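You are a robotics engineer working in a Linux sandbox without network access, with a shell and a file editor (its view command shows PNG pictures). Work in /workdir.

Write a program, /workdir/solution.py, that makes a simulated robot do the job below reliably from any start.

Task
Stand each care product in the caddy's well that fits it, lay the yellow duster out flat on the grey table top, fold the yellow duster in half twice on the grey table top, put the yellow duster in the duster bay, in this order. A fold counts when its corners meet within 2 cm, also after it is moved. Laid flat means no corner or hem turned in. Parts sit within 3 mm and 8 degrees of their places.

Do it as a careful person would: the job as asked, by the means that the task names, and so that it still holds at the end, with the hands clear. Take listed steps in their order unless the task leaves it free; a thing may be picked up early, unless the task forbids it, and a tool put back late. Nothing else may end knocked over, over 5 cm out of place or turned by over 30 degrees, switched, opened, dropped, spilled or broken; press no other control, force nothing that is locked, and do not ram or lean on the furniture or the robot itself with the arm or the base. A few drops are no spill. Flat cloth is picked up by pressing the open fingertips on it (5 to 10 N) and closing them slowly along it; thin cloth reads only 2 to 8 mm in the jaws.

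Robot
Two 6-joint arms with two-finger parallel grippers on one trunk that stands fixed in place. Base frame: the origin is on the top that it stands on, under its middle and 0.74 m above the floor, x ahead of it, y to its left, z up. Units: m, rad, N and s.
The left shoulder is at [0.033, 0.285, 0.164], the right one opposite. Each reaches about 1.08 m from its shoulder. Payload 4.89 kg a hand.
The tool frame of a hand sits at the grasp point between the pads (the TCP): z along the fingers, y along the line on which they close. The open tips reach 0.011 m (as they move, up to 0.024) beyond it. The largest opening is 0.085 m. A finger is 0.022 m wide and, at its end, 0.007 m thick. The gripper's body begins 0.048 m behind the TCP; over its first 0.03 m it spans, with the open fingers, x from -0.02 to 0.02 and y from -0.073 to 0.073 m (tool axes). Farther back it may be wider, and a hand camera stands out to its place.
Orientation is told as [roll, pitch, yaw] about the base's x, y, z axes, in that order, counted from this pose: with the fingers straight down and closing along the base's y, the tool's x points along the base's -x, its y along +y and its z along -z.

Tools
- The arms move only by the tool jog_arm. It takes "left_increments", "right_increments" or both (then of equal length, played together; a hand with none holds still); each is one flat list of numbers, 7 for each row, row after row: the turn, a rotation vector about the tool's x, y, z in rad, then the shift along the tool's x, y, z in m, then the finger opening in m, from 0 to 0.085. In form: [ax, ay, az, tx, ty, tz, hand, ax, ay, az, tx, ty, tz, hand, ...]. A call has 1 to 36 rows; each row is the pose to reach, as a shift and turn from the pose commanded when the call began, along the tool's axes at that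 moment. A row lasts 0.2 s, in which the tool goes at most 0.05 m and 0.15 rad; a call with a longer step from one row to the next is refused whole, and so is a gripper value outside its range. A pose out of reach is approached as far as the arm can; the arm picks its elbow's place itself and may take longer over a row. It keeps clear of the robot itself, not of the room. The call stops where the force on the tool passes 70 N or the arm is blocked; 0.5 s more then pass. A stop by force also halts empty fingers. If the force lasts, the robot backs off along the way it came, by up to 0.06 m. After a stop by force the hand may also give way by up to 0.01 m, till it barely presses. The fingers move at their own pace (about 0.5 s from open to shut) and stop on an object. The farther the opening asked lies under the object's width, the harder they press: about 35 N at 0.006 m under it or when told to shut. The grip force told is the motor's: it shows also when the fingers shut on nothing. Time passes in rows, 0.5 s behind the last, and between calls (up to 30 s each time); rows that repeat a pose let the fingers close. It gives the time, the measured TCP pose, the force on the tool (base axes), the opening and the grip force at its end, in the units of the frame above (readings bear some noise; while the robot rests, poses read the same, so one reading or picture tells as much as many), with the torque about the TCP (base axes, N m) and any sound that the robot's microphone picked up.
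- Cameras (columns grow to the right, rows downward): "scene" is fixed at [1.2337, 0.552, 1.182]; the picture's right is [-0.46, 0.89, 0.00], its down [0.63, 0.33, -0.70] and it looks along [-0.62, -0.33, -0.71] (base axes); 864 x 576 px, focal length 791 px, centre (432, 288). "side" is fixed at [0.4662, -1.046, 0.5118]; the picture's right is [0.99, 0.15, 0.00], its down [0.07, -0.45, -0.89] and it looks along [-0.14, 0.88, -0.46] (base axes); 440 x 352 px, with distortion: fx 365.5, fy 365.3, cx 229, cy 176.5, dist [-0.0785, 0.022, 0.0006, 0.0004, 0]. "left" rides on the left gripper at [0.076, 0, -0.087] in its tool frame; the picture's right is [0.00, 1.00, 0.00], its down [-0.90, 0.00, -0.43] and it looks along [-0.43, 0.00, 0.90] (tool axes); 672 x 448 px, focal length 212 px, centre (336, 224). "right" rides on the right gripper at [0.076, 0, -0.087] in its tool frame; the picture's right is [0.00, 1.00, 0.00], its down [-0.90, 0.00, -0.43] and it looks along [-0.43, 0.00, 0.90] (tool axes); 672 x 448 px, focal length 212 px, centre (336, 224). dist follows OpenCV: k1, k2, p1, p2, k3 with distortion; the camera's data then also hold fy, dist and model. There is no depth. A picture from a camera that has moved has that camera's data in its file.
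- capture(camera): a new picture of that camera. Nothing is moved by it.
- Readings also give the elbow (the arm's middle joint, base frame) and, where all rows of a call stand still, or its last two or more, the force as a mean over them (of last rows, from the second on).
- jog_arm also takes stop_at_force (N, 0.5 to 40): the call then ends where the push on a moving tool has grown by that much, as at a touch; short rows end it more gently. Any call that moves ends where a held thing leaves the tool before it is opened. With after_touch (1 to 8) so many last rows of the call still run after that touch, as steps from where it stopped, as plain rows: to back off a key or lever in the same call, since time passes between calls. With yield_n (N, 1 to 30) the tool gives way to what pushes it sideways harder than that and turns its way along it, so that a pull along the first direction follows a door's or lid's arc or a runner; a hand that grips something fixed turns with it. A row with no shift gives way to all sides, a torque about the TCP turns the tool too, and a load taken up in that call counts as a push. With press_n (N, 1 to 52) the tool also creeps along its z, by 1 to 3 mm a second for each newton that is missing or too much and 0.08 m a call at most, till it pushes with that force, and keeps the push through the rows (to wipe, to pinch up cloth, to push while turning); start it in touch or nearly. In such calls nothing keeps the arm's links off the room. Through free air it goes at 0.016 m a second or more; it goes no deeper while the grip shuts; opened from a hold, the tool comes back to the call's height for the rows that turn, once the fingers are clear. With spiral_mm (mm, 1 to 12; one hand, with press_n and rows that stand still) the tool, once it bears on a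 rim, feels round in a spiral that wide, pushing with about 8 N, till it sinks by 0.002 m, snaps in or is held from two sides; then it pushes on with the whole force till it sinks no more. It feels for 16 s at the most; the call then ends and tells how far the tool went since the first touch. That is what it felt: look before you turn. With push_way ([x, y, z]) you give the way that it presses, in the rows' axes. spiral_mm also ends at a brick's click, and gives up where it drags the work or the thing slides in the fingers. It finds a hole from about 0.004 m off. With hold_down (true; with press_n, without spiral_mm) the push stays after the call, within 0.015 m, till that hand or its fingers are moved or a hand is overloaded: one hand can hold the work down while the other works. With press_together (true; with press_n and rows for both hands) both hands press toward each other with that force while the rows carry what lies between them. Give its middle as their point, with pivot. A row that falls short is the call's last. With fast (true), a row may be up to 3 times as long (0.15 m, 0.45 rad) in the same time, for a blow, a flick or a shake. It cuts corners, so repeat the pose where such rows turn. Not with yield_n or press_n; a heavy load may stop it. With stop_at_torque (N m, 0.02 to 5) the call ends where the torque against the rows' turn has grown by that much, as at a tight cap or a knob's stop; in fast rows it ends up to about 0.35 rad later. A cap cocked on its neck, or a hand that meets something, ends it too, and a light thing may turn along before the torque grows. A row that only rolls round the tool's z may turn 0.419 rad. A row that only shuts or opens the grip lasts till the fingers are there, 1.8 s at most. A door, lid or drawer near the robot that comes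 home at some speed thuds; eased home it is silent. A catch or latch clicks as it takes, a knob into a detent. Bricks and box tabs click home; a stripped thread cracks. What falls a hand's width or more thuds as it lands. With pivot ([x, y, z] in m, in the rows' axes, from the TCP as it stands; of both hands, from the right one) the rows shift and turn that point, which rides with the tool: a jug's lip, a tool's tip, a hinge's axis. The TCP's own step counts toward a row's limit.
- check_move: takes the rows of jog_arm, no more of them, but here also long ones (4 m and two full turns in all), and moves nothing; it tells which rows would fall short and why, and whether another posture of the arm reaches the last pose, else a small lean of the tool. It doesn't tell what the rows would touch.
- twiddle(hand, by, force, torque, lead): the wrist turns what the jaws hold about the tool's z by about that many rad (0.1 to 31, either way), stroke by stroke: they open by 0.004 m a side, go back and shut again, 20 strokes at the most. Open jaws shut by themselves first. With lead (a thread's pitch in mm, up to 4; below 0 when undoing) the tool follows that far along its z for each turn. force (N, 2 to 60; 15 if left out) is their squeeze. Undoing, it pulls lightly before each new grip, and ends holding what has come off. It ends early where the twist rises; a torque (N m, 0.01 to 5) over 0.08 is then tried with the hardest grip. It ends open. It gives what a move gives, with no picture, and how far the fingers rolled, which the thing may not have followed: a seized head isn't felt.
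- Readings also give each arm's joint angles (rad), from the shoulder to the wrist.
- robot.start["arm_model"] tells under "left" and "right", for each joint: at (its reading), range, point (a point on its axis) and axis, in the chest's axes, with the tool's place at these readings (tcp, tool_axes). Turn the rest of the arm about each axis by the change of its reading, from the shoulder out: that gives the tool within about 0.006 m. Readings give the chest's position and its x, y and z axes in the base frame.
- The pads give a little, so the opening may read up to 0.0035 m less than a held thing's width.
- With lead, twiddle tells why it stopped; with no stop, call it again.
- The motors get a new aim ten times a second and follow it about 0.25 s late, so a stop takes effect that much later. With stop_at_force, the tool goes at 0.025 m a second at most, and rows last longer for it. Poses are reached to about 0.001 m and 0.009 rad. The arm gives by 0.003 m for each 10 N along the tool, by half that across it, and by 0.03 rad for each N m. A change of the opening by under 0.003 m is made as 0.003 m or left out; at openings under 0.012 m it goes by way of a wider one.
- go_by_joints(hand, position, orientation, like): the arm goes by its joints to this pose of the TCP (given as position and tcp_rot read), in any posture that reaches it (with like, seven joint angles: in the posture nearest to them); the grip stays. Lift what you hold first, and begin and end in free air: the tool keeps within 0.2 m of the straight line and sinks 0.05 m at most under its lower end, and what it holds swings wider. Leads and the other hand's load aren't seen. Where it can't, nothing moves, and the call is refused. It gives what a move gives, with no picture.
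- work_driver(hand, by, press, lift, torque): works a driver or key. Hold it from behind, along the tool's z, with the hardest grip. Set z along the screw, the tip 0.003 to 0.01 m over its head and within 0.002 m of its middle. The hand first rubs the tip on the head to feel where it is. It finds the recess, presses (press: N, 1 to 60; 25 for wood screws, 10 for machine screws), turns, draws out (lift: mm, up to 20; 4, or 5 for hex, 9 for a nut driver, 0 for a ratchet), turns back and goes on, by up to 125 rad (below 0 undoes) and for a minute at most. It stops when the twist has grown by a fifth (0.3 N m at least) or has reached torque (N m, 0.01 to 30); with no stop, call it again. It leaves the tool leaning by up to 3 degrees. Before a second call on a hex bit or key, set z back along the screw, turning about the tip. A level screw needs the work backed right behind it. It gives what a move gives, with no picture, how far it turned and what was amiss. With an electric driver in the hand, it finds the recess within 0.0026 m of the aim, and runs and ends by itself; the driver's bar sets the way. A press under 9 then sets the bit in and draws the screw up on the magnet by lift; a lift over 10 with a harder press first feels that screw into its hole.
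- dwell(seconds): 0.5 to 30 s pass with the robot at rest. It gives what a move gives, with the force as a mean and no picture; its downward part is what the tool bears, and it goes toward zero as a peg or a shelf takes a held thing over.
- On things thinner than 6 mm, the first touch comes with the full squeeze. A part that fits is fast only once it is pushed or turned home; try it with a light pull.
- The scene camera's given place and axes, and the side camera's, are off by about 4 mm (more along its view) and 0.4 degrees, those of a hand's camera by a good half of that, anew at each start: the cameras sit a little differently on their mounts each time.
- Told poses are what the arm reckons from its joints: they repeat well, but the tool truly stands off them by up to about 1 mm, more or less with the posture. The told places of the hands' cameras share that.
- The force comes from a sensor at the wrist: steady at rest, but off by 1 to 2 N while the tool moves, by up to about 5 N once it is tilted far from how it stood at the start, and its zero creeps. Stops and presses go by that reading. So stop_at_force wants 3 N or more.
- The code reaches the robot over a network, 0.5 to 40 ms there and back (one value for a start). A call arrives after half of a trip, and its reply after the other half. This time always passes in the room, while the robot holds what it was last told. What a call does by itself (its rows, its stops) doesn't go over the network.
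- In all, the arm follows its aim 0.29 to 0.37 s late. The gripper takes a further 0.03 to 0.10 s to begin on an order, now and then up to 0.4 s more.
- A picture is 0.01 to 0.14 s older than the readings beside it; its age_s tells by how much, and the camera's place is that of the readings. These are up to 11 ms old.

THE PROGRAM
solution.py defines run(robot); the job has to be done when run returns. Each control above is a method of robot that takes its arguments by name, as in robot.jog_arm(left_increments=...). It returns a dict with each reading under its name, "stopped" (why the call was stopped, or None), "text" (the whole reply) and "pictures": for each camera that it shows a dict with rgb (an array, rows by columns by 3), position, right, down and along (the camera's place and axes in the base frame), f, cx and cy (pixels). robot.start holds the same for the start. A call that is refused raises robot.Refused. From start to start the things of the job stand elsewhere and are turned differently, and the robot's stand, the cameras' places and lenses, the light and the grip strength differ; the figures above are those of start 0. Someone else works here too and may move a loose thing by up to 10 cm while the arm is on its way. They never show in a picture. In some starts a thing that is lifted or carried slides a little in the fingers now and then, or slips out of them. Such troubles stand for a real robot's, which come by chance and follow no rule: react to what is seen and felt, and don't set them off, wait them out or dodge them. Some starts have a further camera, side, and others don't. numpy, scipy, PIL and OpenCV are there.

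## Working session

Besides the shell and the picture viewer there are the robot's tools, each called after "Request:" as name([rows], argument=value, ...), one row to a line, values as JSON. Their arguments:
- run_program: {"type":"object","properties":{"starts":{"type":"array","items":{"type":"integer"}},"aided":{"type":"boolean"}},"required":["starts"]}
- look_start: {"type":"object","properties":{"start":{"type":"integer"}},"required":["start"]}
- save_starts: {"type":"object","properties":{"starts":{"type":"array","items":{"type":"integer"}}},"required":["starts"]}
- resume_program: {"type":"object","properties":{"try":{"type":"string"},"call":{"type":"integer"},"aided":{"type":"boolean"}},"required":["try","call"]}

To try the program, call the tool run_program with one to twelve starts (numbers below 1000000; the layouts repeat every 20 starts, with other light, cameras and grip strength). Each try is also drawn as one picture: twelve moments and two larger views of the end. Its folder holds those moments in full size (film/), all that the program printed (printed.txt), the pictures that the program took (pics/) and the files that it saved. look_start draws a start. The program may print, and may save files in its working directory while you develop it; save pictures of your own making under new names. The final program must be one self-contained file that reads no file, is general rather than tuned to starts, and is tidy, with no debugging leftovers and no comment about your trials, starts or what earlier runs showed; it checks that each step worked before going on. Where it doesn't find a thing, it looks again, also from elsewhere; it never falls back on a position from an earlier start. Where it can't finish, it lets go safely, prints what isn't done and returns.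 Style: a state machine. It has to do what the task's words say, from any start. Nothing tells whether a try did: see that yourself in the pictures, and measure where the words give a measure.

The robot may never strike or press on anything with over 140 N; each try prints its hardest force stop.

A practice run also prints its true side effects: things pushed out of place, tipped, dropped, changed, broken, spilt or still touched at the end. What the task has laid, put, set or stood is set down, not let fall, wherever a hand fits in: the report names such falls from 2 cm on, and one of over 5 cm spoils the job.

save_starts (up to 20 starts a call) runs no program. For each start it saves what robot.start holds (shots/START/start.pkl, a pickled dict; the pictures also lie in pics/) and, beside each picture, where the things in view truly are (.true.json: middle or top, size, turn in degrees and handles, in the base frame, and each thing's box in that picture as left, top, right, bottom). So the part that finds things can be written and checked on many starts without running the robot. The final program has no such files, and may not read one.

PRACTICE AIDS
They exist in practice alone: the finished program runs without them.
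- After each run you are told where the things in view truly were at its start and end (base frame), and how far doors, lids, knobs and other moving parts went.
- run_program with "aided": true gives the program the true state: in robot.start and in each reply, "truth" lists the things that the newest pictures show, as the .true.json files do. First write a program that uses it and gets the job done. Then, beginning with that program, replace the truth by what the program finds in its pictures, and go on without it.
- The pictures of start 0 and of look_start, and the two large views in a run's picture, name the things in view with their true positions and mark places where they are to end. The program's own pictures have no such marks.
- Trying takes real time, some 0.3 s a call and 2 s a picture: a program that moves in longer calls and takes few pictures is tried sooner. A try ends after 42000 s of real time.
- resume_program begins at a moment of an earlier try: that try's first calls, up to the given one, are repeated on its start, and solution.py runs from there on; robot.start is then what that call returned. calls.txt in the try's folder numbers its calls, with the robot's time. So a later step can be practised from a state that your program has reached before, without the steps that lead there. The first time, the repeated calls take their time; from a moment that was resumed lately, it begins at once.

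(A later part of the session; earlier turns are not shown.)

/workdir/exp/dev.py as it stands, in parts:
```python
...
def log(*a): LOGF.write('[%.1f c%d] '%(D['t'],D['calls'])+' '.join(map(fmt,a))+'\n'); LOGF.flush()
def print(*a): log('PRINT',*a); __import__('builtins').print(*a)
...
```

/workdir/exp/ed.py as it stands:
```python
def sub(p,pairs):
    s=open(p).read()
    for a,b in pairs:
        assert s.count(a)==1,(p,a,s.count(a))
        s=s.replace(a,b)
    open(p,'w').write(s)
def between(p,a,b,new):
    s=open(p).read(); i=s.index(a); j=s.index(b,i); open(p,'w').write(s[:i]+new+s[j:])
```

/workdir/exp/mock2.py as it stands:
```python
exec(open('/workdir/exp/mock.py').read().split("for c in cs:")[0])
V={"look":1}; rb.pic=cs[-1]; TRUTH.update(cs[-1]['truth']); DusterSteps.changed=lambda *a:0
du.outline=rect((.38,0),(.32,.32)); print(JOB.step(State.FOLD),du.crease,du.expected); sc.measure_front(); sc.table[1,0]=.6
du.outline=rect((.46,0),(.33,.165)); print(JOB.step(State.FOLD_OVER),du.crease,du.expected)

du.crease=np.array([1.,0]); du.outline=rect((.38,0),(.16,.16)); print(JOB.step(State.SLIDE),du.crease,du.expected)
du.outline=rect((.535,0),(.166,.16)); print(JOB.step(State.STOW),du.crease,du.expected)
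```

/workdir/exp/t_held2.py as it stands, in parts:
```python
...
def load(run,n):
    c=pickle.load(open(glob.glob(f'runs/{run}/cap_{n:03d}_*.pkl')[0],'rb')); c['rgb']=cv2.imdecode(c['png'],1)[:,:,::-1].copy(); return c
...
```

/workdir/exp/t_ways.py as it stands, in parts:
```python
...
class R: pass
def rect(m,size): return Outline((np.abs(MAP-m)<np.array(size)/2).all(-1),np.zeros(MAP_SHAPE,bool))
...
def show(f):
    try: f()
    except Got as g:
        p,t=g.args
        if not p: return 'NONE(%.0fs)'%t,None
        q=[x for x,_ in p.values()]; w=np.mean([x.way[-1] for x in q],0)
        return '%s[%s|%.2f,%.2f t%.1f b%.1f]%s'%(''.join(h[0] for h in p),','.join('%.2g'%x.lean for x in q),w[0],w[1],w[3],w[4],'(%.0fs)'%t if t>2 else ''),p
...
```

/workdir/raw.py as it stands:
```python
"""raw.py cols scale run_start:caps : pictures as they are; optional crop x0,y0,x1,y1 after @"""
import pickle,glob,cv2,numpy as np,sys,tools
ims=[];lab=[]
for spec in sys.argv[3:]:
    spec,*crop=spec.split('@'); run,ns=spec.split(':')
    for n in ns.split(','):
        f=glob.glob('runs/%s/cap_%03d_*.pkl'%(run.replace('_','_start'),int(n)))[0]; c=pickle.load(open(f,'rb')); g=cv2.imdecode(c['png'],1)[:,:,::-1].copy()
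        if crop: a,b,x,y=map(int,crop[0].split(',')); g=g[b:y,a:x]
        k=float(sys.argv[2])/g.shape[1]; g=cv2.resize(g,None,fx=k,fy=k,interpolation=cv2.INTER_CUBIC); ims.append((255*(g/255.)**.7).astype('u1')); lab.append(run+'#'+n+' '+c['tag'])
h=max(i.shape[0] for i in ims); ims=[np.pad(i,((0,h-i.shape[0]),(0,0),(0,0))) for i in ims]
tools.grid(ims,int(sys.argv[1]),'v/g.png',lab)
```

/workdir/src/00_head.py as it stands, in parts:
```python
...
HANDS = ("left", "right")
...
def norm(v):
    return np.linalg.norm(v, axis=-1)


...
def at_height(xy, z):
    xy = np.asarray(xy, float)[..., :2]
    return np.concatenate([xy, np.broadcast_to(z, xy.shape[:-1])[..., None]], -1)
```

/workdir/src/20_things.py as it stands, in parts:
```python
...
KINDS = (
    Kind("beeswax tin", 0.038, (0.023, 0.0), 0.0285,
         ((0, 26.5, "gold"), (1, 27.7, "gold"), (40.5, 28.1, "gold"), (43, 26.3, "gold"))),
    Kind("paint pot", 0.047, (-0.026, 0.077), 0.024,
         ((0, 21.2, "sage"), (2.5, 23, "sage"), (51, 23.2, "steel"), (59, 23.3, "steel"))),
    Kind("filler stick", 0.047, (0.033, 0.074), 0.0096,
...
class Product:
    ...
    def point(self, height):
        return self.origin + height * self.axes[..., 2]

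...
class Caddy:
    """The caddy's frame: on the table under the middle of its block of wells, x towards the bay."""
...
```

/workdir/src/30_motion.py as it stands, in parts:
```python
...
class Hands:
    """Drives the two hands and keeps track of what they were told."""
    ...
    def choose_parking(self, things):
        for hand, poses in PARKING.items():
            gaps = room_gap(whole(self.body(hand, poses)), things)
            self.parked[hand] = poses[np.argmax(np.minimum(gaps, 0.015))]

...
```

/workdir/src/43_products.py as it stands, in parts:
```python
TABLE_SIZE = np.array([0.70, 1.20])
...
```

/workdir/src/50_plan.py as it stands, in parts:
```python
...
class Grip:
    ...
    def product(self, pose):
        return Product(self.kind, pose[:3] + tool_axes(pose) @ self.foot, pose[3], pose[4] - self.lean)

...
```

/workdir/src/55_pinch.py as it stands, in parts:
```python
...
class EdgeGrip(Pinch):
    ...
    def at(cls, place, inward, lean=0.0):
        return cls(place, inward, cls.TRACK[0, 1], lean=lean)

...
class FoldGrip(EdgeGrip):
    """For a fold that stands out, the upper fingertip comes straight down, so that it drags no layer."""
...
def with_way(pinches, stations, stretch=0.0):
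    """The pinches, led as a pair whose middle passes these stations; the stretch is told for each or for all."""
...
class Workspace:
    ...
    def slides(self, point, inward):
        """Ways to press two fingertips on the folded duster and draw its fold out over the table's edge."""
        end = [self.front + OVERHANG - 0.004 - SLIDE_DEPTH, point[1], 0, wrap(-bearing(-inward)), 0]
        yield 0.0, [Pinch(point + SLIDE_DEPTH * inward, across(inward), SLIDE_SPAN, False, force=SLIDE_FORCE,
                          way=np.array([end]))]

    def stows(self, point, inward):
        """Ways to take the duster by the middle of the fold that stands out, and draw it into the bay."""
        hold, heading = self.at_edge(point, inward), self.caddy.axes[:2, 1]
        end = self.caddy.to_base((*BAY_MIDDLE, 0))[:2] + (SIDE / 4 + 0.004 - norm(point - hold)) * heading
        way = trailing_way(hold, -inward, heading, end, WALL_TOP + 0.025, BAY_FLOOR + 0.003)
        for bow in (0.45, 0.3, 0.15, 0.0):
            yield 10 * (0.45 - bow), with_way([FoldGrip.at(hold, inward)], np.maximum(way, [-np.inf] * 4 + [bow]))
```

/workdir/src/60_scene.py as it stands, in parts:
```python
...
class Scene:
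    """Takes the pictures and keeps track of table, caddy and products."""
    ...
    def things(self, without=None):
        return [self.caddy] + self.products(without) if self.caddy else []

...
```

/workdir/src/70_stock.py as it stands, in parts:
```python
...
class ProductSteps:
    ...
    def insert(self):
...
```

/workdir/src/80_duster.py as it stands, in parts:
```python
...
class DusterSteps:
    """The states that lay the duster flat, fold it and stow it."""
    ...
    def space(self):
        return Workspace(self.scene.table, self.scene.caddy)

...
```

```bash
cd /workdir; grep -E "RESULT|PRINT|press_n|CRASH" runs/078_start19/log.txt | cut -c1-330; ls runs/078_start19 | grep cap | tail -16
```

```text
[327.8 c6]   jog 11 {'press_n': 7.0}  l [0.5537, -0.0292, 0.0258, -0.031, 0.0, 0.002] w 0.0022 F [0.0, 0.3, 7.3] r [0.2617, -0.0208, 0.0256, -0.03, 0.003, 0.004] w 0.0022 F [-0.2, 1.4, 2.4]
[348.9 c18] RESULT fold_over 1 pinched w [3.0, 3.0] gap 319 [[4, -1, 0], [4, -1, 0], [-2, -1, 25], [-3, 1, 23]]
[361.3 c24] RESULT STACK SLIDE order [3, 1, 0, 2] along [-6.0, 6.0, 4.0, 4.0] side [2.0, -2.0, 2.0, 3.0] z [2.0, 2.0, 4.0, 10.0] gap 13 sides [171.0, 166.0, 167.0, 165.0] dent 3 top 0.02 frame [[0.277, -0.095], [0.448, -0.105], [0.456, 0.061], [0.289, 0.07]]
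[370.2 c28]   jog 21 {'press_n': 7.0}  r [0.5717, -0.0225, 0.0154, -0.004, 0.003, 0.0] w 0.0807 F [-3.1, 0.4, 7.4]
[370.2 c29] RESULT slide 2 released w [80.7] gap 14 [[2, -2, 4], [5, 4, 2], [2, -2, 10], [-8, -1, 3]]
[373.1 c32] RESULT STACK STOW order [3, 1, 0, 2] along [-6.0, 6.0, 4.0, 4.0] side [2.0, -2.0, 3.0, 3.0] z [2.0, 2.0, 4.0, 10.0] gap 14 sides [170.0, 166.0, 169.0, 164.0] dent 3 top 0.02 frame [[0.445, -0.102], [0.615, -0.104], [0.619, 0.061], [0.449, 0.062]]
[373.1 c32] PRINT stow: the duster cannot be reached
[374.8 c34] PRINT The fold is not true, so the duster is opened again.
cap_001_inspect.pkl
cap_002_fold.pkl
cap_003_inspect.pkl
cap_004_fold_over.pkl
cap_005_fold_over_pinched.pkl
cap_006_fold_over_pinched.pkl
cap_007_inspect.pkl
cap_008_slide.pkl
cap_009_slide_released.pkl
cap_010_inspect.pkl
cap_011_inspect.pkl
cap_012_inspect_end.pkl
cap_013_inspect_end.pkl
```

```bash
cd /workdir; cat > exp/t_st.py <<'E'
exec(open('/workdir/exp/t_ways.py').read().split("for k in map")[0])
for k in map(int,sys.argv[1:]):
    r=R(); r.start=pickle.load(open(f'/workdir/shots/{k}/start.pkl','rb')); H=Hands(r)
    T={t['name']:t for f in glob.glob(f'/workdir/shots/{k}/**/*.true.json',recursive=True) for t in json.load(open(f))['things']}
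    top=np.array(T['grey table top']['top'][:2]) if 'grey table top' in T else np.array(T['oak caddy']['centre'][:2])-(.135,.33)
    sc=Scene(H); sc.table=np.array([top-TABLE_SIZE/2,top+TABLE_SIZE/2]); sc.caddy=Caddy(at_height(top+(0.03,0.33),0.),0.); sc.seated=list(KINDS); H.choose_parking(sc.things())
    d=DusterSteps(H,sc); d.crease=np.array([1.,0]); print(k,'left',round(d.space.left,3),'front',sc.table[1,0],'feet',[H.arm[h].foot.round(3) for h in HANDS])
    for y in np.arange(-.12,d.space.left-.085,.03):
        d.outline=rect((sc.table[1,0]+.017-.083,y),(.165,.165)); print('   %.2f'%y,show(d.stow)[0],end='')
    print()
E
python3 exp/t_st.py 19 0 4 1 6 11; for k in $(seq 0 19); do python3 - $k <<'E'
import pickle,sys,numpy as np
s=pickle.load(open('/workdir/shots/%s/start.pkl'%sys.argv[1],'rb')); print(sys.argv[1],np.round(s['chest position'],3),np.round(s['arm_model']['left']['point'][0],3),end=' | ')
E
done
```

```text
19 left 0.22 front 0.6 feet [array([0.06 , 0.42 , 0.164]), array([ 0.06 , -0.42 ,  0.164])]
   -0.12 NONE(0s)   -0.09 NONE(0s)   -0.06 NONE(0s)   -0.03 NONE(0s)   0.00 l[-0.35|0.44,0.40 t1.6 b0.3]   0.03 l[-0.35|0.44,0.40 t1.6 b0.3]   0.06 l[-0.35|0.44,0.40 t1.6 b0.3]   0.09 l[-0.35|0.44,0.40 t1.6 b0.3]   0.12 l[-0.35|0.44,0.40 t1.6 b0.3]
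0 left 0.27 front 0.6 feet [array([0.06 , 0.42 , 0.164]), array([ 0.06 , -0.42 ,  0.164])]
   -0.12 NONE(0s)   -0.09 NONE(0s)   -0.06 NONE(0s)   -0.03 NONE(0s)   0.00 l[-0.35|0.44,0.45 t1.6 b0.3]   0.03 l[-0.35|0.44,0.45 t1.6 b0.3]   0.06 l[-0.35|0.44,0.45 t1.6 b0.3]   0.09 l[-0.35|0.44,0.45 t1.6 b0.3]   0.12 l[-0.35|0.44,0.45 t1.6 b0.3]   0.15 l[0|0.44,0.45 t1.6 b0.5]   0.18 l[0|0.44,0.45 t1.6 b0.5]
4 left 0.32 front 0.6 feet [array([0.06 , 0.42 , 0.164]), array([ 0.06 , -0.42 ,  0.164])]
   -0.12 NONE(0s)   -0.09 NONE(0s)   -0.06 NONE(0s)   -0.03 NONE(0s)   0.00 l[-0.35|0.44,0.50 t1.6 b0.3]   0.03 l[-0.35|0.44,0.50 t1.6 b0.3]   0.06 l[-0.35|0.44,0.50 t1.6 b0.3]   0.09 l[-0.35|0.44,0.50 t1.6 b0.3]   0.12 l[-0.35|0.44,0.50 t1.6 b0.3]   0.15 l[0|0.44,0.50 t1.6 b0.5]   0.18 l[0|0.44,0.50 t1.6 b0.5]   0.21 l[0|0.44,0.50 t1.6 b0.5]
1 left 0.17 front 0.6 feet [array([0.06 , 0.42 , 0.164]), array([ 0.06 , -0.42 ,  0.164])]
   -0.12 NONE(0s)   -0.09 NONE(0s)   -0.06 NONE(0s)   -0.03 NONE(0s)   0.00 l[-0.35|0.44,0.35 t1.6 b0.3]   0.03 l[-0.35|0.44,0.35 t1.6 b0.3]   0.06 l[-0.35|0.44,0.35 t1.6 b0.3]
6 left 0.12 front 0.6 feet [array([0.06 , 0.42 , 0.164]), array([ 0.06 , -0.42 ,  0.164])]
   -0.12 r[0.35|0.44,0.30 t1.6 b0.1]   -0.09 r[0.35|0.44,0.30 t1.6 b0.1]   -0.06 r[0.35|0.44,0.30 t1.6 b0.1]   -0.03 r[0.35|0.44,0.30 t1.6 b0.1]   0.00 l[-0.35|0.44,0.30 t1.6 b0.3]   0.03 l[-0.35|0.44,0.30 t1.6 b0.3]
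11 left 0.17 front 0.55 feet [array([0.06 , 0.42 , 0.164]), array([ 0.06 , -0.42 ,  0.164])]
   -0.12 r[-0.35|0.39,0.35 t1.6 b0.3]   -0.09 r[-0.35|0.39,0.35 t1.6 b0.3]   -0.06 r[0|0.39,0.35 t1.6 b0.1]   -0.03 r[0|0.39,0.35 t1.6 b0.1]   0.00 r[0.35|0.39,0.35 t1.6 b0.0]   0.03 l[0|0.39,0.35 t1.6 b0.5]   0.06 l[0|0.39,0.35 t1.6 b0.5]
0 [ 0.    -0.     0.164] [0.06 0.42 0.  ] | 1 [0.    0.    0.164] [0.06 0.42 0.  ] | 2 [-0.    -0.     0.164] [0.06 0.42 0.  ] | 3 [0.    0.    0.164] [0.06 0.42 0.  ] | 4 [0.    0.    0.164] [0.06 0.42 0.  ] | 5 [ 0.    -0.     0.164] [0.06 0.42 0.  ] | 6 [-0.     0.     0.164] [0.06 0.42 0.  ] | 7 [-0.     0.     0.164] [0.06 0.42 0.  ] | 8 [-0.     0.     0.164] [0.06 0.42 0.  ] | 9 [-0.    -0.     0.164] [0.06 0.42 0.  ] | 10 [-0.    -0.     0.164] [0.06 0.42 0.  ] | 11 [0.    0.    0.164] [0.06 0.42 0.  ] | 12 [ 0.    -0.     0.164] [0.06 0.42 0.  ] | 13 [0.    0.    0.164] [0.06 0.42 0.  ] | 14 [0.    0.    0.164] [0.06 0.42 0.  ] | 15 [-0.     0.     0.164] [0.06 0.42 0.  ] | 16 [0.    0.    0.164] [0.06 0.42 0.  ] | 17 [ 0.    -0.     0.164] [0.06 0.42 0.  ] | 18 [-0.     0.     0.164] [0.06 0.42 0.  ] | 19 [-0.     0.     0.164] [0.06 0.42 0.  ] | 
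```

```bash
cd /workdir; python3 - <<'E'
import sys; sys.path.insert(0,'exp')
from ed import *
P='src/55_pinch.py'
sub(P,[("SLIDE_DEPTH, point[1], 0,","SLIDE_DEPTH, min(0.02, self.left - 0.15), 0,"),
("""        for bow in (0.45, 0.3, 0.15, 0.0):
            yield 10 * (0.45 - bow), with_way([FoldGrip.at(hold, inward)], np.maximum(way, [-np.inf] * 4 + [bow]))
""","""        for bow, lean in itertools.product((0.45, 0.3, 0.15, 0.0), (0.0, -0.5, 0.5)):
            stations = np.maximum(way, [-np.inf] * 4 + [bow])
            yield 10 * (0.45 - bow) + 5 * abs(lean), with_way([FoldGrip.at(hold, inward, lean)], stations)
""")])
E
python3 exp/t_st.py 19 6 11 | cut -c1-260; echo "a=1" > exp/queue.txt; ./build.sh exp/dev.py exp/res.py exp/x21.py; PYTHONPATH=$PYTHONPATH:/workdir python3 exp/mock2.py
```

```text
19 left 0.22 front 0.6 feet [array([0.06 , 0.42 , 0.164]), array([ 0.06 , -0.42 ,  0.164])]
   -0.12 NONE(0s)   -0.09 NONE(0s)   -0.06 NONE(0s)   -0.03 NONE(0s)   0.00 l[-0.35|0.44,0.40 t1.6 b0.3]   0.03 l[-0.35|0.44,0.40 t1.6 b0.3]   0.06 l[-0.35|0.44,0.40 t1.6 b0.3]   0.09 l[-0.35|0.44,0.40 t1.6 b0.3]   0.12 l[-0.35|0.44,0.40 t1.6 b0.3]
6 left 0.12 front 0.6 feet [array([0.06 , 0.42 , 0.164]), array([ 0.06 , -0.42 ,  0.164])]
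   -0.12 r[0.35|0.44,0.30 t1.6 b0.1]   -0.09 r[0.35|0.44,0.30 t1.6 b0.1]   -0.06 r[0.35|0.44,0.30 t1.6 b0.1]   -0.03 r[0.35|0.44,0.30 t1.6 b0.1]   0.00 l[-0.35|0.44,0.30 t1.6 b0.3]   0.03 l[-0.35|0.44,0.30 t1.6 b0.3]
11 left 0.17 front 0.55 feet [array([0.06 , 0.42 , 0.164]), array([ 0.06 , -0.42 ,  0.164])]
   -0.12 r[-0.35|0.39,0.35 t1.6 b0.3]   -0.09 r[-0.35|0.39,0.35 t1.6 b0.3]   -0.06 r[0|0.39,0.35 t1.6 b0.1]   -0.03 r[0|0.39,0.35 t1.6 b0.1]   0.00 r[0.35|0.39,0.35 t1.6 b0.0]   0.03 l[0|0.39,0.35 t1.6 b0.5]   0.06 l[0|0.39,0.35 t1.6 b0.5]
State.INSPECT [-0.  1.] [0.461      0.01877127]
State.INSPECT [ 1. -0.] [ 3.71865281e-01 -5.55111512e-17]
State.INSPECT [1. 0.] [0.532 0.02 ]
State.INSPECT [0. 1.] [0.43363694 0.47777058]
```

Request:
resume_program(try="062_start19", call=172, aided=true)

```text
start 19: the program ran to its end; ended at 403 s after 53 calls; force stops 0; side effects: none; picture: runs/079_start19/film.png
truly, at the start (base frame, m): oak oil bottle middle [0.39, -0.302, 0.053], turned -90.0 degrees; touch-up paint pot middle [0.503, -0.133, 0.03], turned -31.0 degrees; wax brush middle [0.332, -0.246, 0.053], turned 77.0 degrees; scratch pen middle [0.276, -0.241, 0.038], turned 125.0 degrees; beeswax tin middle [0.123, -0.178, 0.022], turned 69.0 degrees; glue bottle middle [0.195, -0.288, 0.044], turned 85.0 degrees; wax filler stick middle [0.469, -0.42, 0.03], turned -134.0 degrees; yellow duster middle [0.408, -0.003, 0.016], its own corners [[0.422, -0.109, 0.001], [0.369, 0.0, 0.001], [0.432, 0.117, 0.001], [0.494, -0.067, 0.001]], 32% lying open; grey table top top [0.25, 0.0, 0.0], turned 90.0 degrees; duster bay top [0.442, 0.33, 0.006], turned 90.0 degrees; oak caddy middle [0.385, 0.33, 0.017], turned 90.0 degrees
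truly, at the end (base frame, m): oak oil bottle middle [0.251, 0.249, 0.059], turned -89.0 degrees; touch-up paint pot middle [0.255, 0.408, 0.036], turned -30.0 degrees; wax brush middle [0.242, 0.305, 0.059], turned 18.0 degrees; scratch pen middle [0.242, 0.349, 0.044], turned 6.0 degrees; beeswax tin middle [0.302, 0.33, 0.028], turned 55.0 degrees; glue bottle middle [0.311, 0.256, 0.05], turned 39.0 degrees; wax filler stick middle [0.313, 0.403, 0.036], turned -180.0 degrees; yellow duster middle [0.436, 0.335, 0.01], its own corners [[0.507, 0.253, 0.01], [0.503, 0.256, 0.008], [0.511, 0.255, 0.015], [0.509, 0.247, 0.01]], 27% lying open; grey table top top [0.25, 0.0, 0.0], turned 90.0 degrees; duster bay top [0.442, 0.33, 0.006], turned 90.0 degrees; oak caddy middle [0.385, 0.33, 0.017], turned 90.0 degrees
```

```bash
cd /workdir; grep -E "RESULT|PRINT|press_n|CRASH" runs/079_start19/log.txt | cut -c1-330; ls runs/079_start19 | grep cap | tail -16
```

```text
[329.1 c6]   jog 11 {'press_n': 7.0}  l [0.5532, -0.0299, 0.0258, -0.026, -0.005, 0.0] w 0.0022 F [0.4, 0.4, 7.5] r [0.2617, -0.0206, 0.0254, -0.03, 0.002, 0.006] w 0.0022 F [-0.6, 1.8, 6.9]
[350.3 c18] RESULT fold_over 1 pinched w [3.0, 3.0] gap 318 [[4, 1, 1], [3, 0, 0], [-2, 0, 25], [-4, 2, 25]]
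[362.6 c24] RESULT STACK SLIDE order [3, 1, 0, 2] along [-6.0, 6.0, 5.0, 6.0] side [2.0, -2.0, 3.0, 4.0] z [3.0, 2.0, 5.0, 10.0] gap 14 sides [166.0, 172.0, 165.0, 167.0] dent 4 top 0.02 frame [[0.291, 0.069], [0.29, -0.097], [0.461, -0.093], [0.458, 0.071]]
[371.6 c28]   jog 21 {'press_n': 7.0}  r [0.5721, 0.0195, 0.0156, 0.002, 0.004, 0.0] w 0.0803 F [-2.4, 0.0, 6.7]
[371.6 c29] RESULT slide 2 released w [80.3] gap 13 [[2, 0, 5], [3, 4, 3], [3, -2, 10], [-8, -1, 3]]
[374.5 c32] RESULT STACK STOW order [3, 1, 0, 2] along [-6.0, 6.0, 4.0, 5.0] side [2.0, -2.0, 2.0, 4.0] z [3.0, 2.0, 4.0, 10.0] gap 13 sides [165.0, 171.0, 165.0, 168.0] dent 4 top 0.021 frame [[0.448, 0.102], [0.446, -0.063], [0.617, -0.063], [0.616, 0.103]]
[385.1 c37] RESULT stow 2 pinched w [3.7] gap 13 [[1, 0, 1], [1, 1, 0], [3, 1, 0], [2, 1, 1]]
[387.4 c39] RESULT stow 2 lifted w [3.3] gap 14 [[1, -1, 3], [-1, 5, 1], [4, 1, 10], [-6, -4, 2]]
[390.7 c41] RESULT stow 2 on w [3.3] gap 14 [[1, 1, 3], [-4, 1, 1], [1, 4, 10], [2, -7, 1]]
[392.6 c43] RESULT stow 2 on w [3.3] gap 14 [[1, 2, 3], [-4, 1, 1], [2, 4, 10], [3, -7, 1]]
[395.8 c45] RESULT stow 2 on w [3.3] gap 12 [[0, 1, 10], [-5, 4, 8], [3, 2, 15], [2, -6, 10]]
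[398.3 c48] RESULT stow 2 released w [20.4] gap 11 [[0, 0, 10], [-4, 3, 8], [4, 2, 15], [2, -6, 10]]
[402.2 c51] RESULT STACK FINISH order [3, 1, 0, 2] along [-4.0, 4.0, 2.0, 4.0] side [3.0, -3.0, 1.0, 5.0] z [10.0, 8.0, 10.0, 15.0] gap 11 sides [168.0, 170.0, 164.0, 165.0] dent 4 top 0.021 frame [[0.344, 0.259], [0.512, 0.246], [0.522, 0.416], [0.359, 0.423]]
cap_006_fold_over_pinched.pkl
cap_007_inspect.pkl
cap_008_slide.pkl
cap_009_slide_released.pkl
cap_010_inspect.pkl
cap_011_stow.pkl
cap_012_stow_pinched.pkl
cap_013_stow_lifted.pkl
cap_014_stow_on.pkl
cap_015_stow_on.pkl
cap_016_stow_on.pkl
cap_017_stow_laid.pkl
cap_018_stow_released.pkl
cap_019_inspect.pkl
cap_020_inspect_end.pkl
cap_021_inspect_end.pkl
```

```bash
cd /workdir; cp -r src old/src_slide; python3 raw.py 4 440 079_19:9,10,11,12 079_19:13,14,15,16@0,200,460,560 079_19:17,18,19 079_19:20@0,200,460,560
```

```text
(no output)
```

View /workdir/v/g.png

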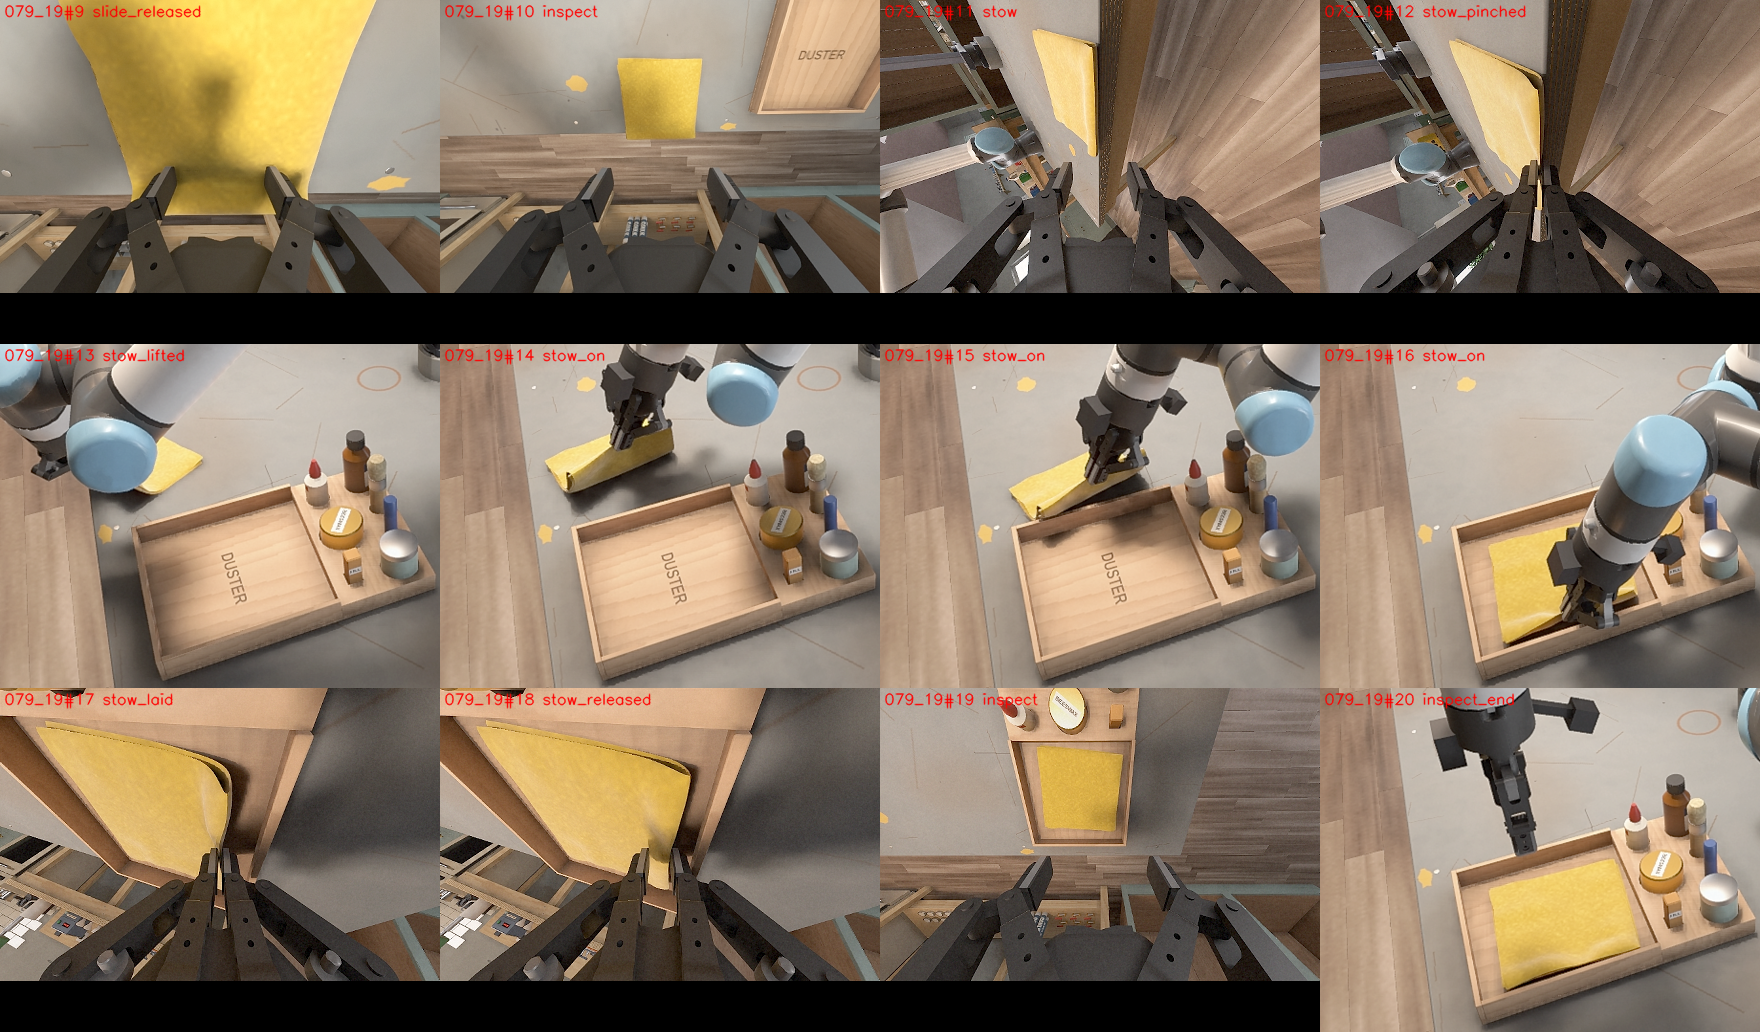

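```bash
cd /workdir; for d in runs/062_start*; do python3 - $d <<'E'
import sys,re,numpy as np
L=open(sys.argv[1]+'/log.txt').read().splitlines(); prev=None
for l in L:
    if ' find ' in l and 'TRUE' in l:
        c=np.array(eval(l[l.index('[[',l.index('TRUE')):l.index(' pairs')])); s=l[l.index('sides'):l.index(' corners')]; pp=prev; prev=(c,s)
    if 'FOLDED? 1' in l:
        c=prev[0]; D=np.linalg.norm(c[:,None]-c,axis=-1)+np.eye(4); a=D[0].argmin(); rest=[i for i in range(4) if i not in (0,a)]
        print(sys.argv[1][9:],l.split()[0],'flat z',(pp[0][:,2]*1000).round(),pp[1][-8:],'| fold1',(1000*(c[0]-c[a])).round(),(1000*(c[rest[0]]-c[rest[1]])).round(),'z',(c[:,2]*1000).round(),'gap',l.split('gap')[1].split()[0],prev[1])
E
done
```

```text
start0 [352.5 flat z [1. 5. 1. 6.]  dent 10 | fold1 [-3. -6.  0.] [-4. -3. -4.] z [1. 1. 3. 7.] gap 7 sides [165.0, 328.0, 164.0, 328.0] dent 6
start0 [691.2 flat z [1. 1. 1. 1.] ] dent 3 | fold1 [ 2. -4. -1.] [3. 3. 1.] z [1. 2. 2. 1.] gap 5 sides [331.0, 164.0, 329.0, 163.0] dent 4
start1 [420.7 flat z [5. 1. 1. 3.] ] dent 3 | fold1 [ 0. -8.  7.] [-1. -7.  1.] z [8. 2. 1. 1.] gap 11 sides [334.0, 164.0, 327.0, 164.0] dent 5
start11 [753.6 flat z [1. 1. 5. 9.] ] dent 7 | fold1 [-2. -9.  3.] [-1. -7.  2.] z [4. 3. 1. 1.] gap 10 sides [329.0, 163.0, 328.0, 159.0] dent 3
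start11 [1059.9 flat z [ 1.  5.  4. 10.] ] dent 7 | fold1 [-5.  4.  2.] [-17. -27.  -7.] z [6. 4. 1. 8.] gap 33 sides [330.0, 155.0, 327.0, 165.0] dent 9
start12 [602.5 flat z [ 1.  1.  2. 10.]  dent 10 | fold1 [1. 1. 4.] [ 6. -6.  2.] z [5. 3. 1. 1.] gap 9 sides [163.0, 330.0, 162.0, 329.0] dent 12
start12 [923.4 flat z [1. 2. 1. 1.] ] dent 5 | fold1 [-1.  5. -1.] [ 1. -3. -2.] z [1. 5. 7. 2.] gap 5 sides [327.0, 163.0, 332.0, 163.0] dent 4
start14 [403.1 flat z [1. 2. 3. 7.] ] dent 6 | fold1 [1. 4. 1.] [ 2. -2. -7.] z [ 2.  1.  5. 12.] gap 8 sides [329.0, 162.0, 329.0, 164.0] dent 14
start14 [880.5 flat z [5. 8. 4. 8.] ] dent 2 | fold1 [ -1.  -6. -10.] [-2.  3.  9.] z [ 1. 11. 10.  1.] gap 12 sides [331.0, 162.0, 329.0, 164.0] dent 4
start15 [377.7 flat z [2. 7. 2. 4.] ] dent 4 | fold1 [-1.  8. -6.] [ 0.  5. -2.] z [1. 1. 3. 7.] gap 10 sides [333.0, 165.0, 327.0, 161.0] dent 4
start15 [772.8 flat z [ 1.  1.  3. 10.] ] dent 5 | fold1 [ 1. -6.  2.] [  1.  14. -16.] z [ 3.  1.  1. 17.] gap 21 sides [162.0, 331.0, 164.0, 330.0] dent 14
start15 [1017.7 flat z [ 1.  1.  3. 11.] ] dent 7 | fold1 [-13.  21.   0.] [-8. 12.  0.] z [1. 1. 1. 1.] gap 25 sides [338.0, 163.0, 325.0, 163.0] dent 9
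start17 [343.2 flat z [1. 7. 1. 3.] ] dent 5 | fold1 [-3. -3.  1.] [ 0. -4.  6.] z [2. 7. 1. 1.] gap 7 sides [329.0, 163.0, 326.0, 165.0] dent 4
start18 [377.9 flat z [1. 1. 1. 5.] ] dent 7 | fold1 [-19.   9.  -1.] [-2. -5. -4.] z [7. 8. 1. 5.] gap 21 sides [164.0, 329.0, 163.0, 328.0] dent 5
start18 [715.9 flat z [ 1.  1.  1. 13.] ] dent 6 | fold1 [-15.  12.  -5.] [ -4.  -6. -15.] z [ 7. 12.  1. 16.] gap 20 sides [331.0, 163.0, 329.0, 163.0] dent 6
start18 [976.0 flat z [ 1.  1.  3. 11.] ] dent 8 | fold1 [-1. -7.  0.] [ -1. -13.   3.] z [1. 4. 1. 1.] gap 13 sides [330.0, 164.0, 333.0, 160.0] dent 14
start19 [338.4 flat z [1. 1. 1. 7.] ] dent 8 | fold1 [-1. -1.  1.] [-2. -7.  0.] z [2. 1. 1. 1.] gap 7 sides [329.0, 163.0, 326.0, 162.0] dent 6
start5 [448.1 flat z [4. 7. 1. 2.] ] dent 2 | fold1 [ 1.  0. -4.] [ 0.  5. -1.] z [1. 1. 2. 5.] gap 5 sides [161.0, 333.0, 164.0, 328.0] dent 3
start5 [967.4 flat z [2. 6. 3. 1.] ] dent 4 | fold1 [-29.   2.   0.] [-10.  -8.  -2.] z [1. 1. 1. 3.] gap 29 sides [162.0, 331.0, 158.0, 330.0] dent 6
start6 [384.4 flat z [1. 1. 3. 2.] ] dent 4 | fold1 [-3. -1.  1.] [ 0.  1. -3.] z [2. 1. 1. 4.] gap 3 sides [331.0, 163.0, 325.0, 165.0] dent 3
start6 [715.3 flat z [ 1.  1.  2. 18.] ] dent 8 | fold1 [-1.  5.  2.] [ -8. -17. -21.] z [ 3.  1.  1. 22.] gap 28 sides [162.0, 329.0, 164.0, 332.0] dent 3
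start9 [495.7 flat z [ 1. 11.  4.  1.] ] dent 9 | fold1 [-18.  19.   0.] [ 0.  0. -2.] z [1. 1. 1. 3.] gap 26 sides [327.0, 166.0, 332.0, 163.0] dent 4
start9 [702.9 flat z [ 1. 10.  5.  1.]  dent 10 | fold1 [ -2. -18.  -3.] [-2.  5.  5.] z [10. 13.  6.  1.] gap 18 sides [334.0, 162.0, 329.0, 163.0] dent 4
```

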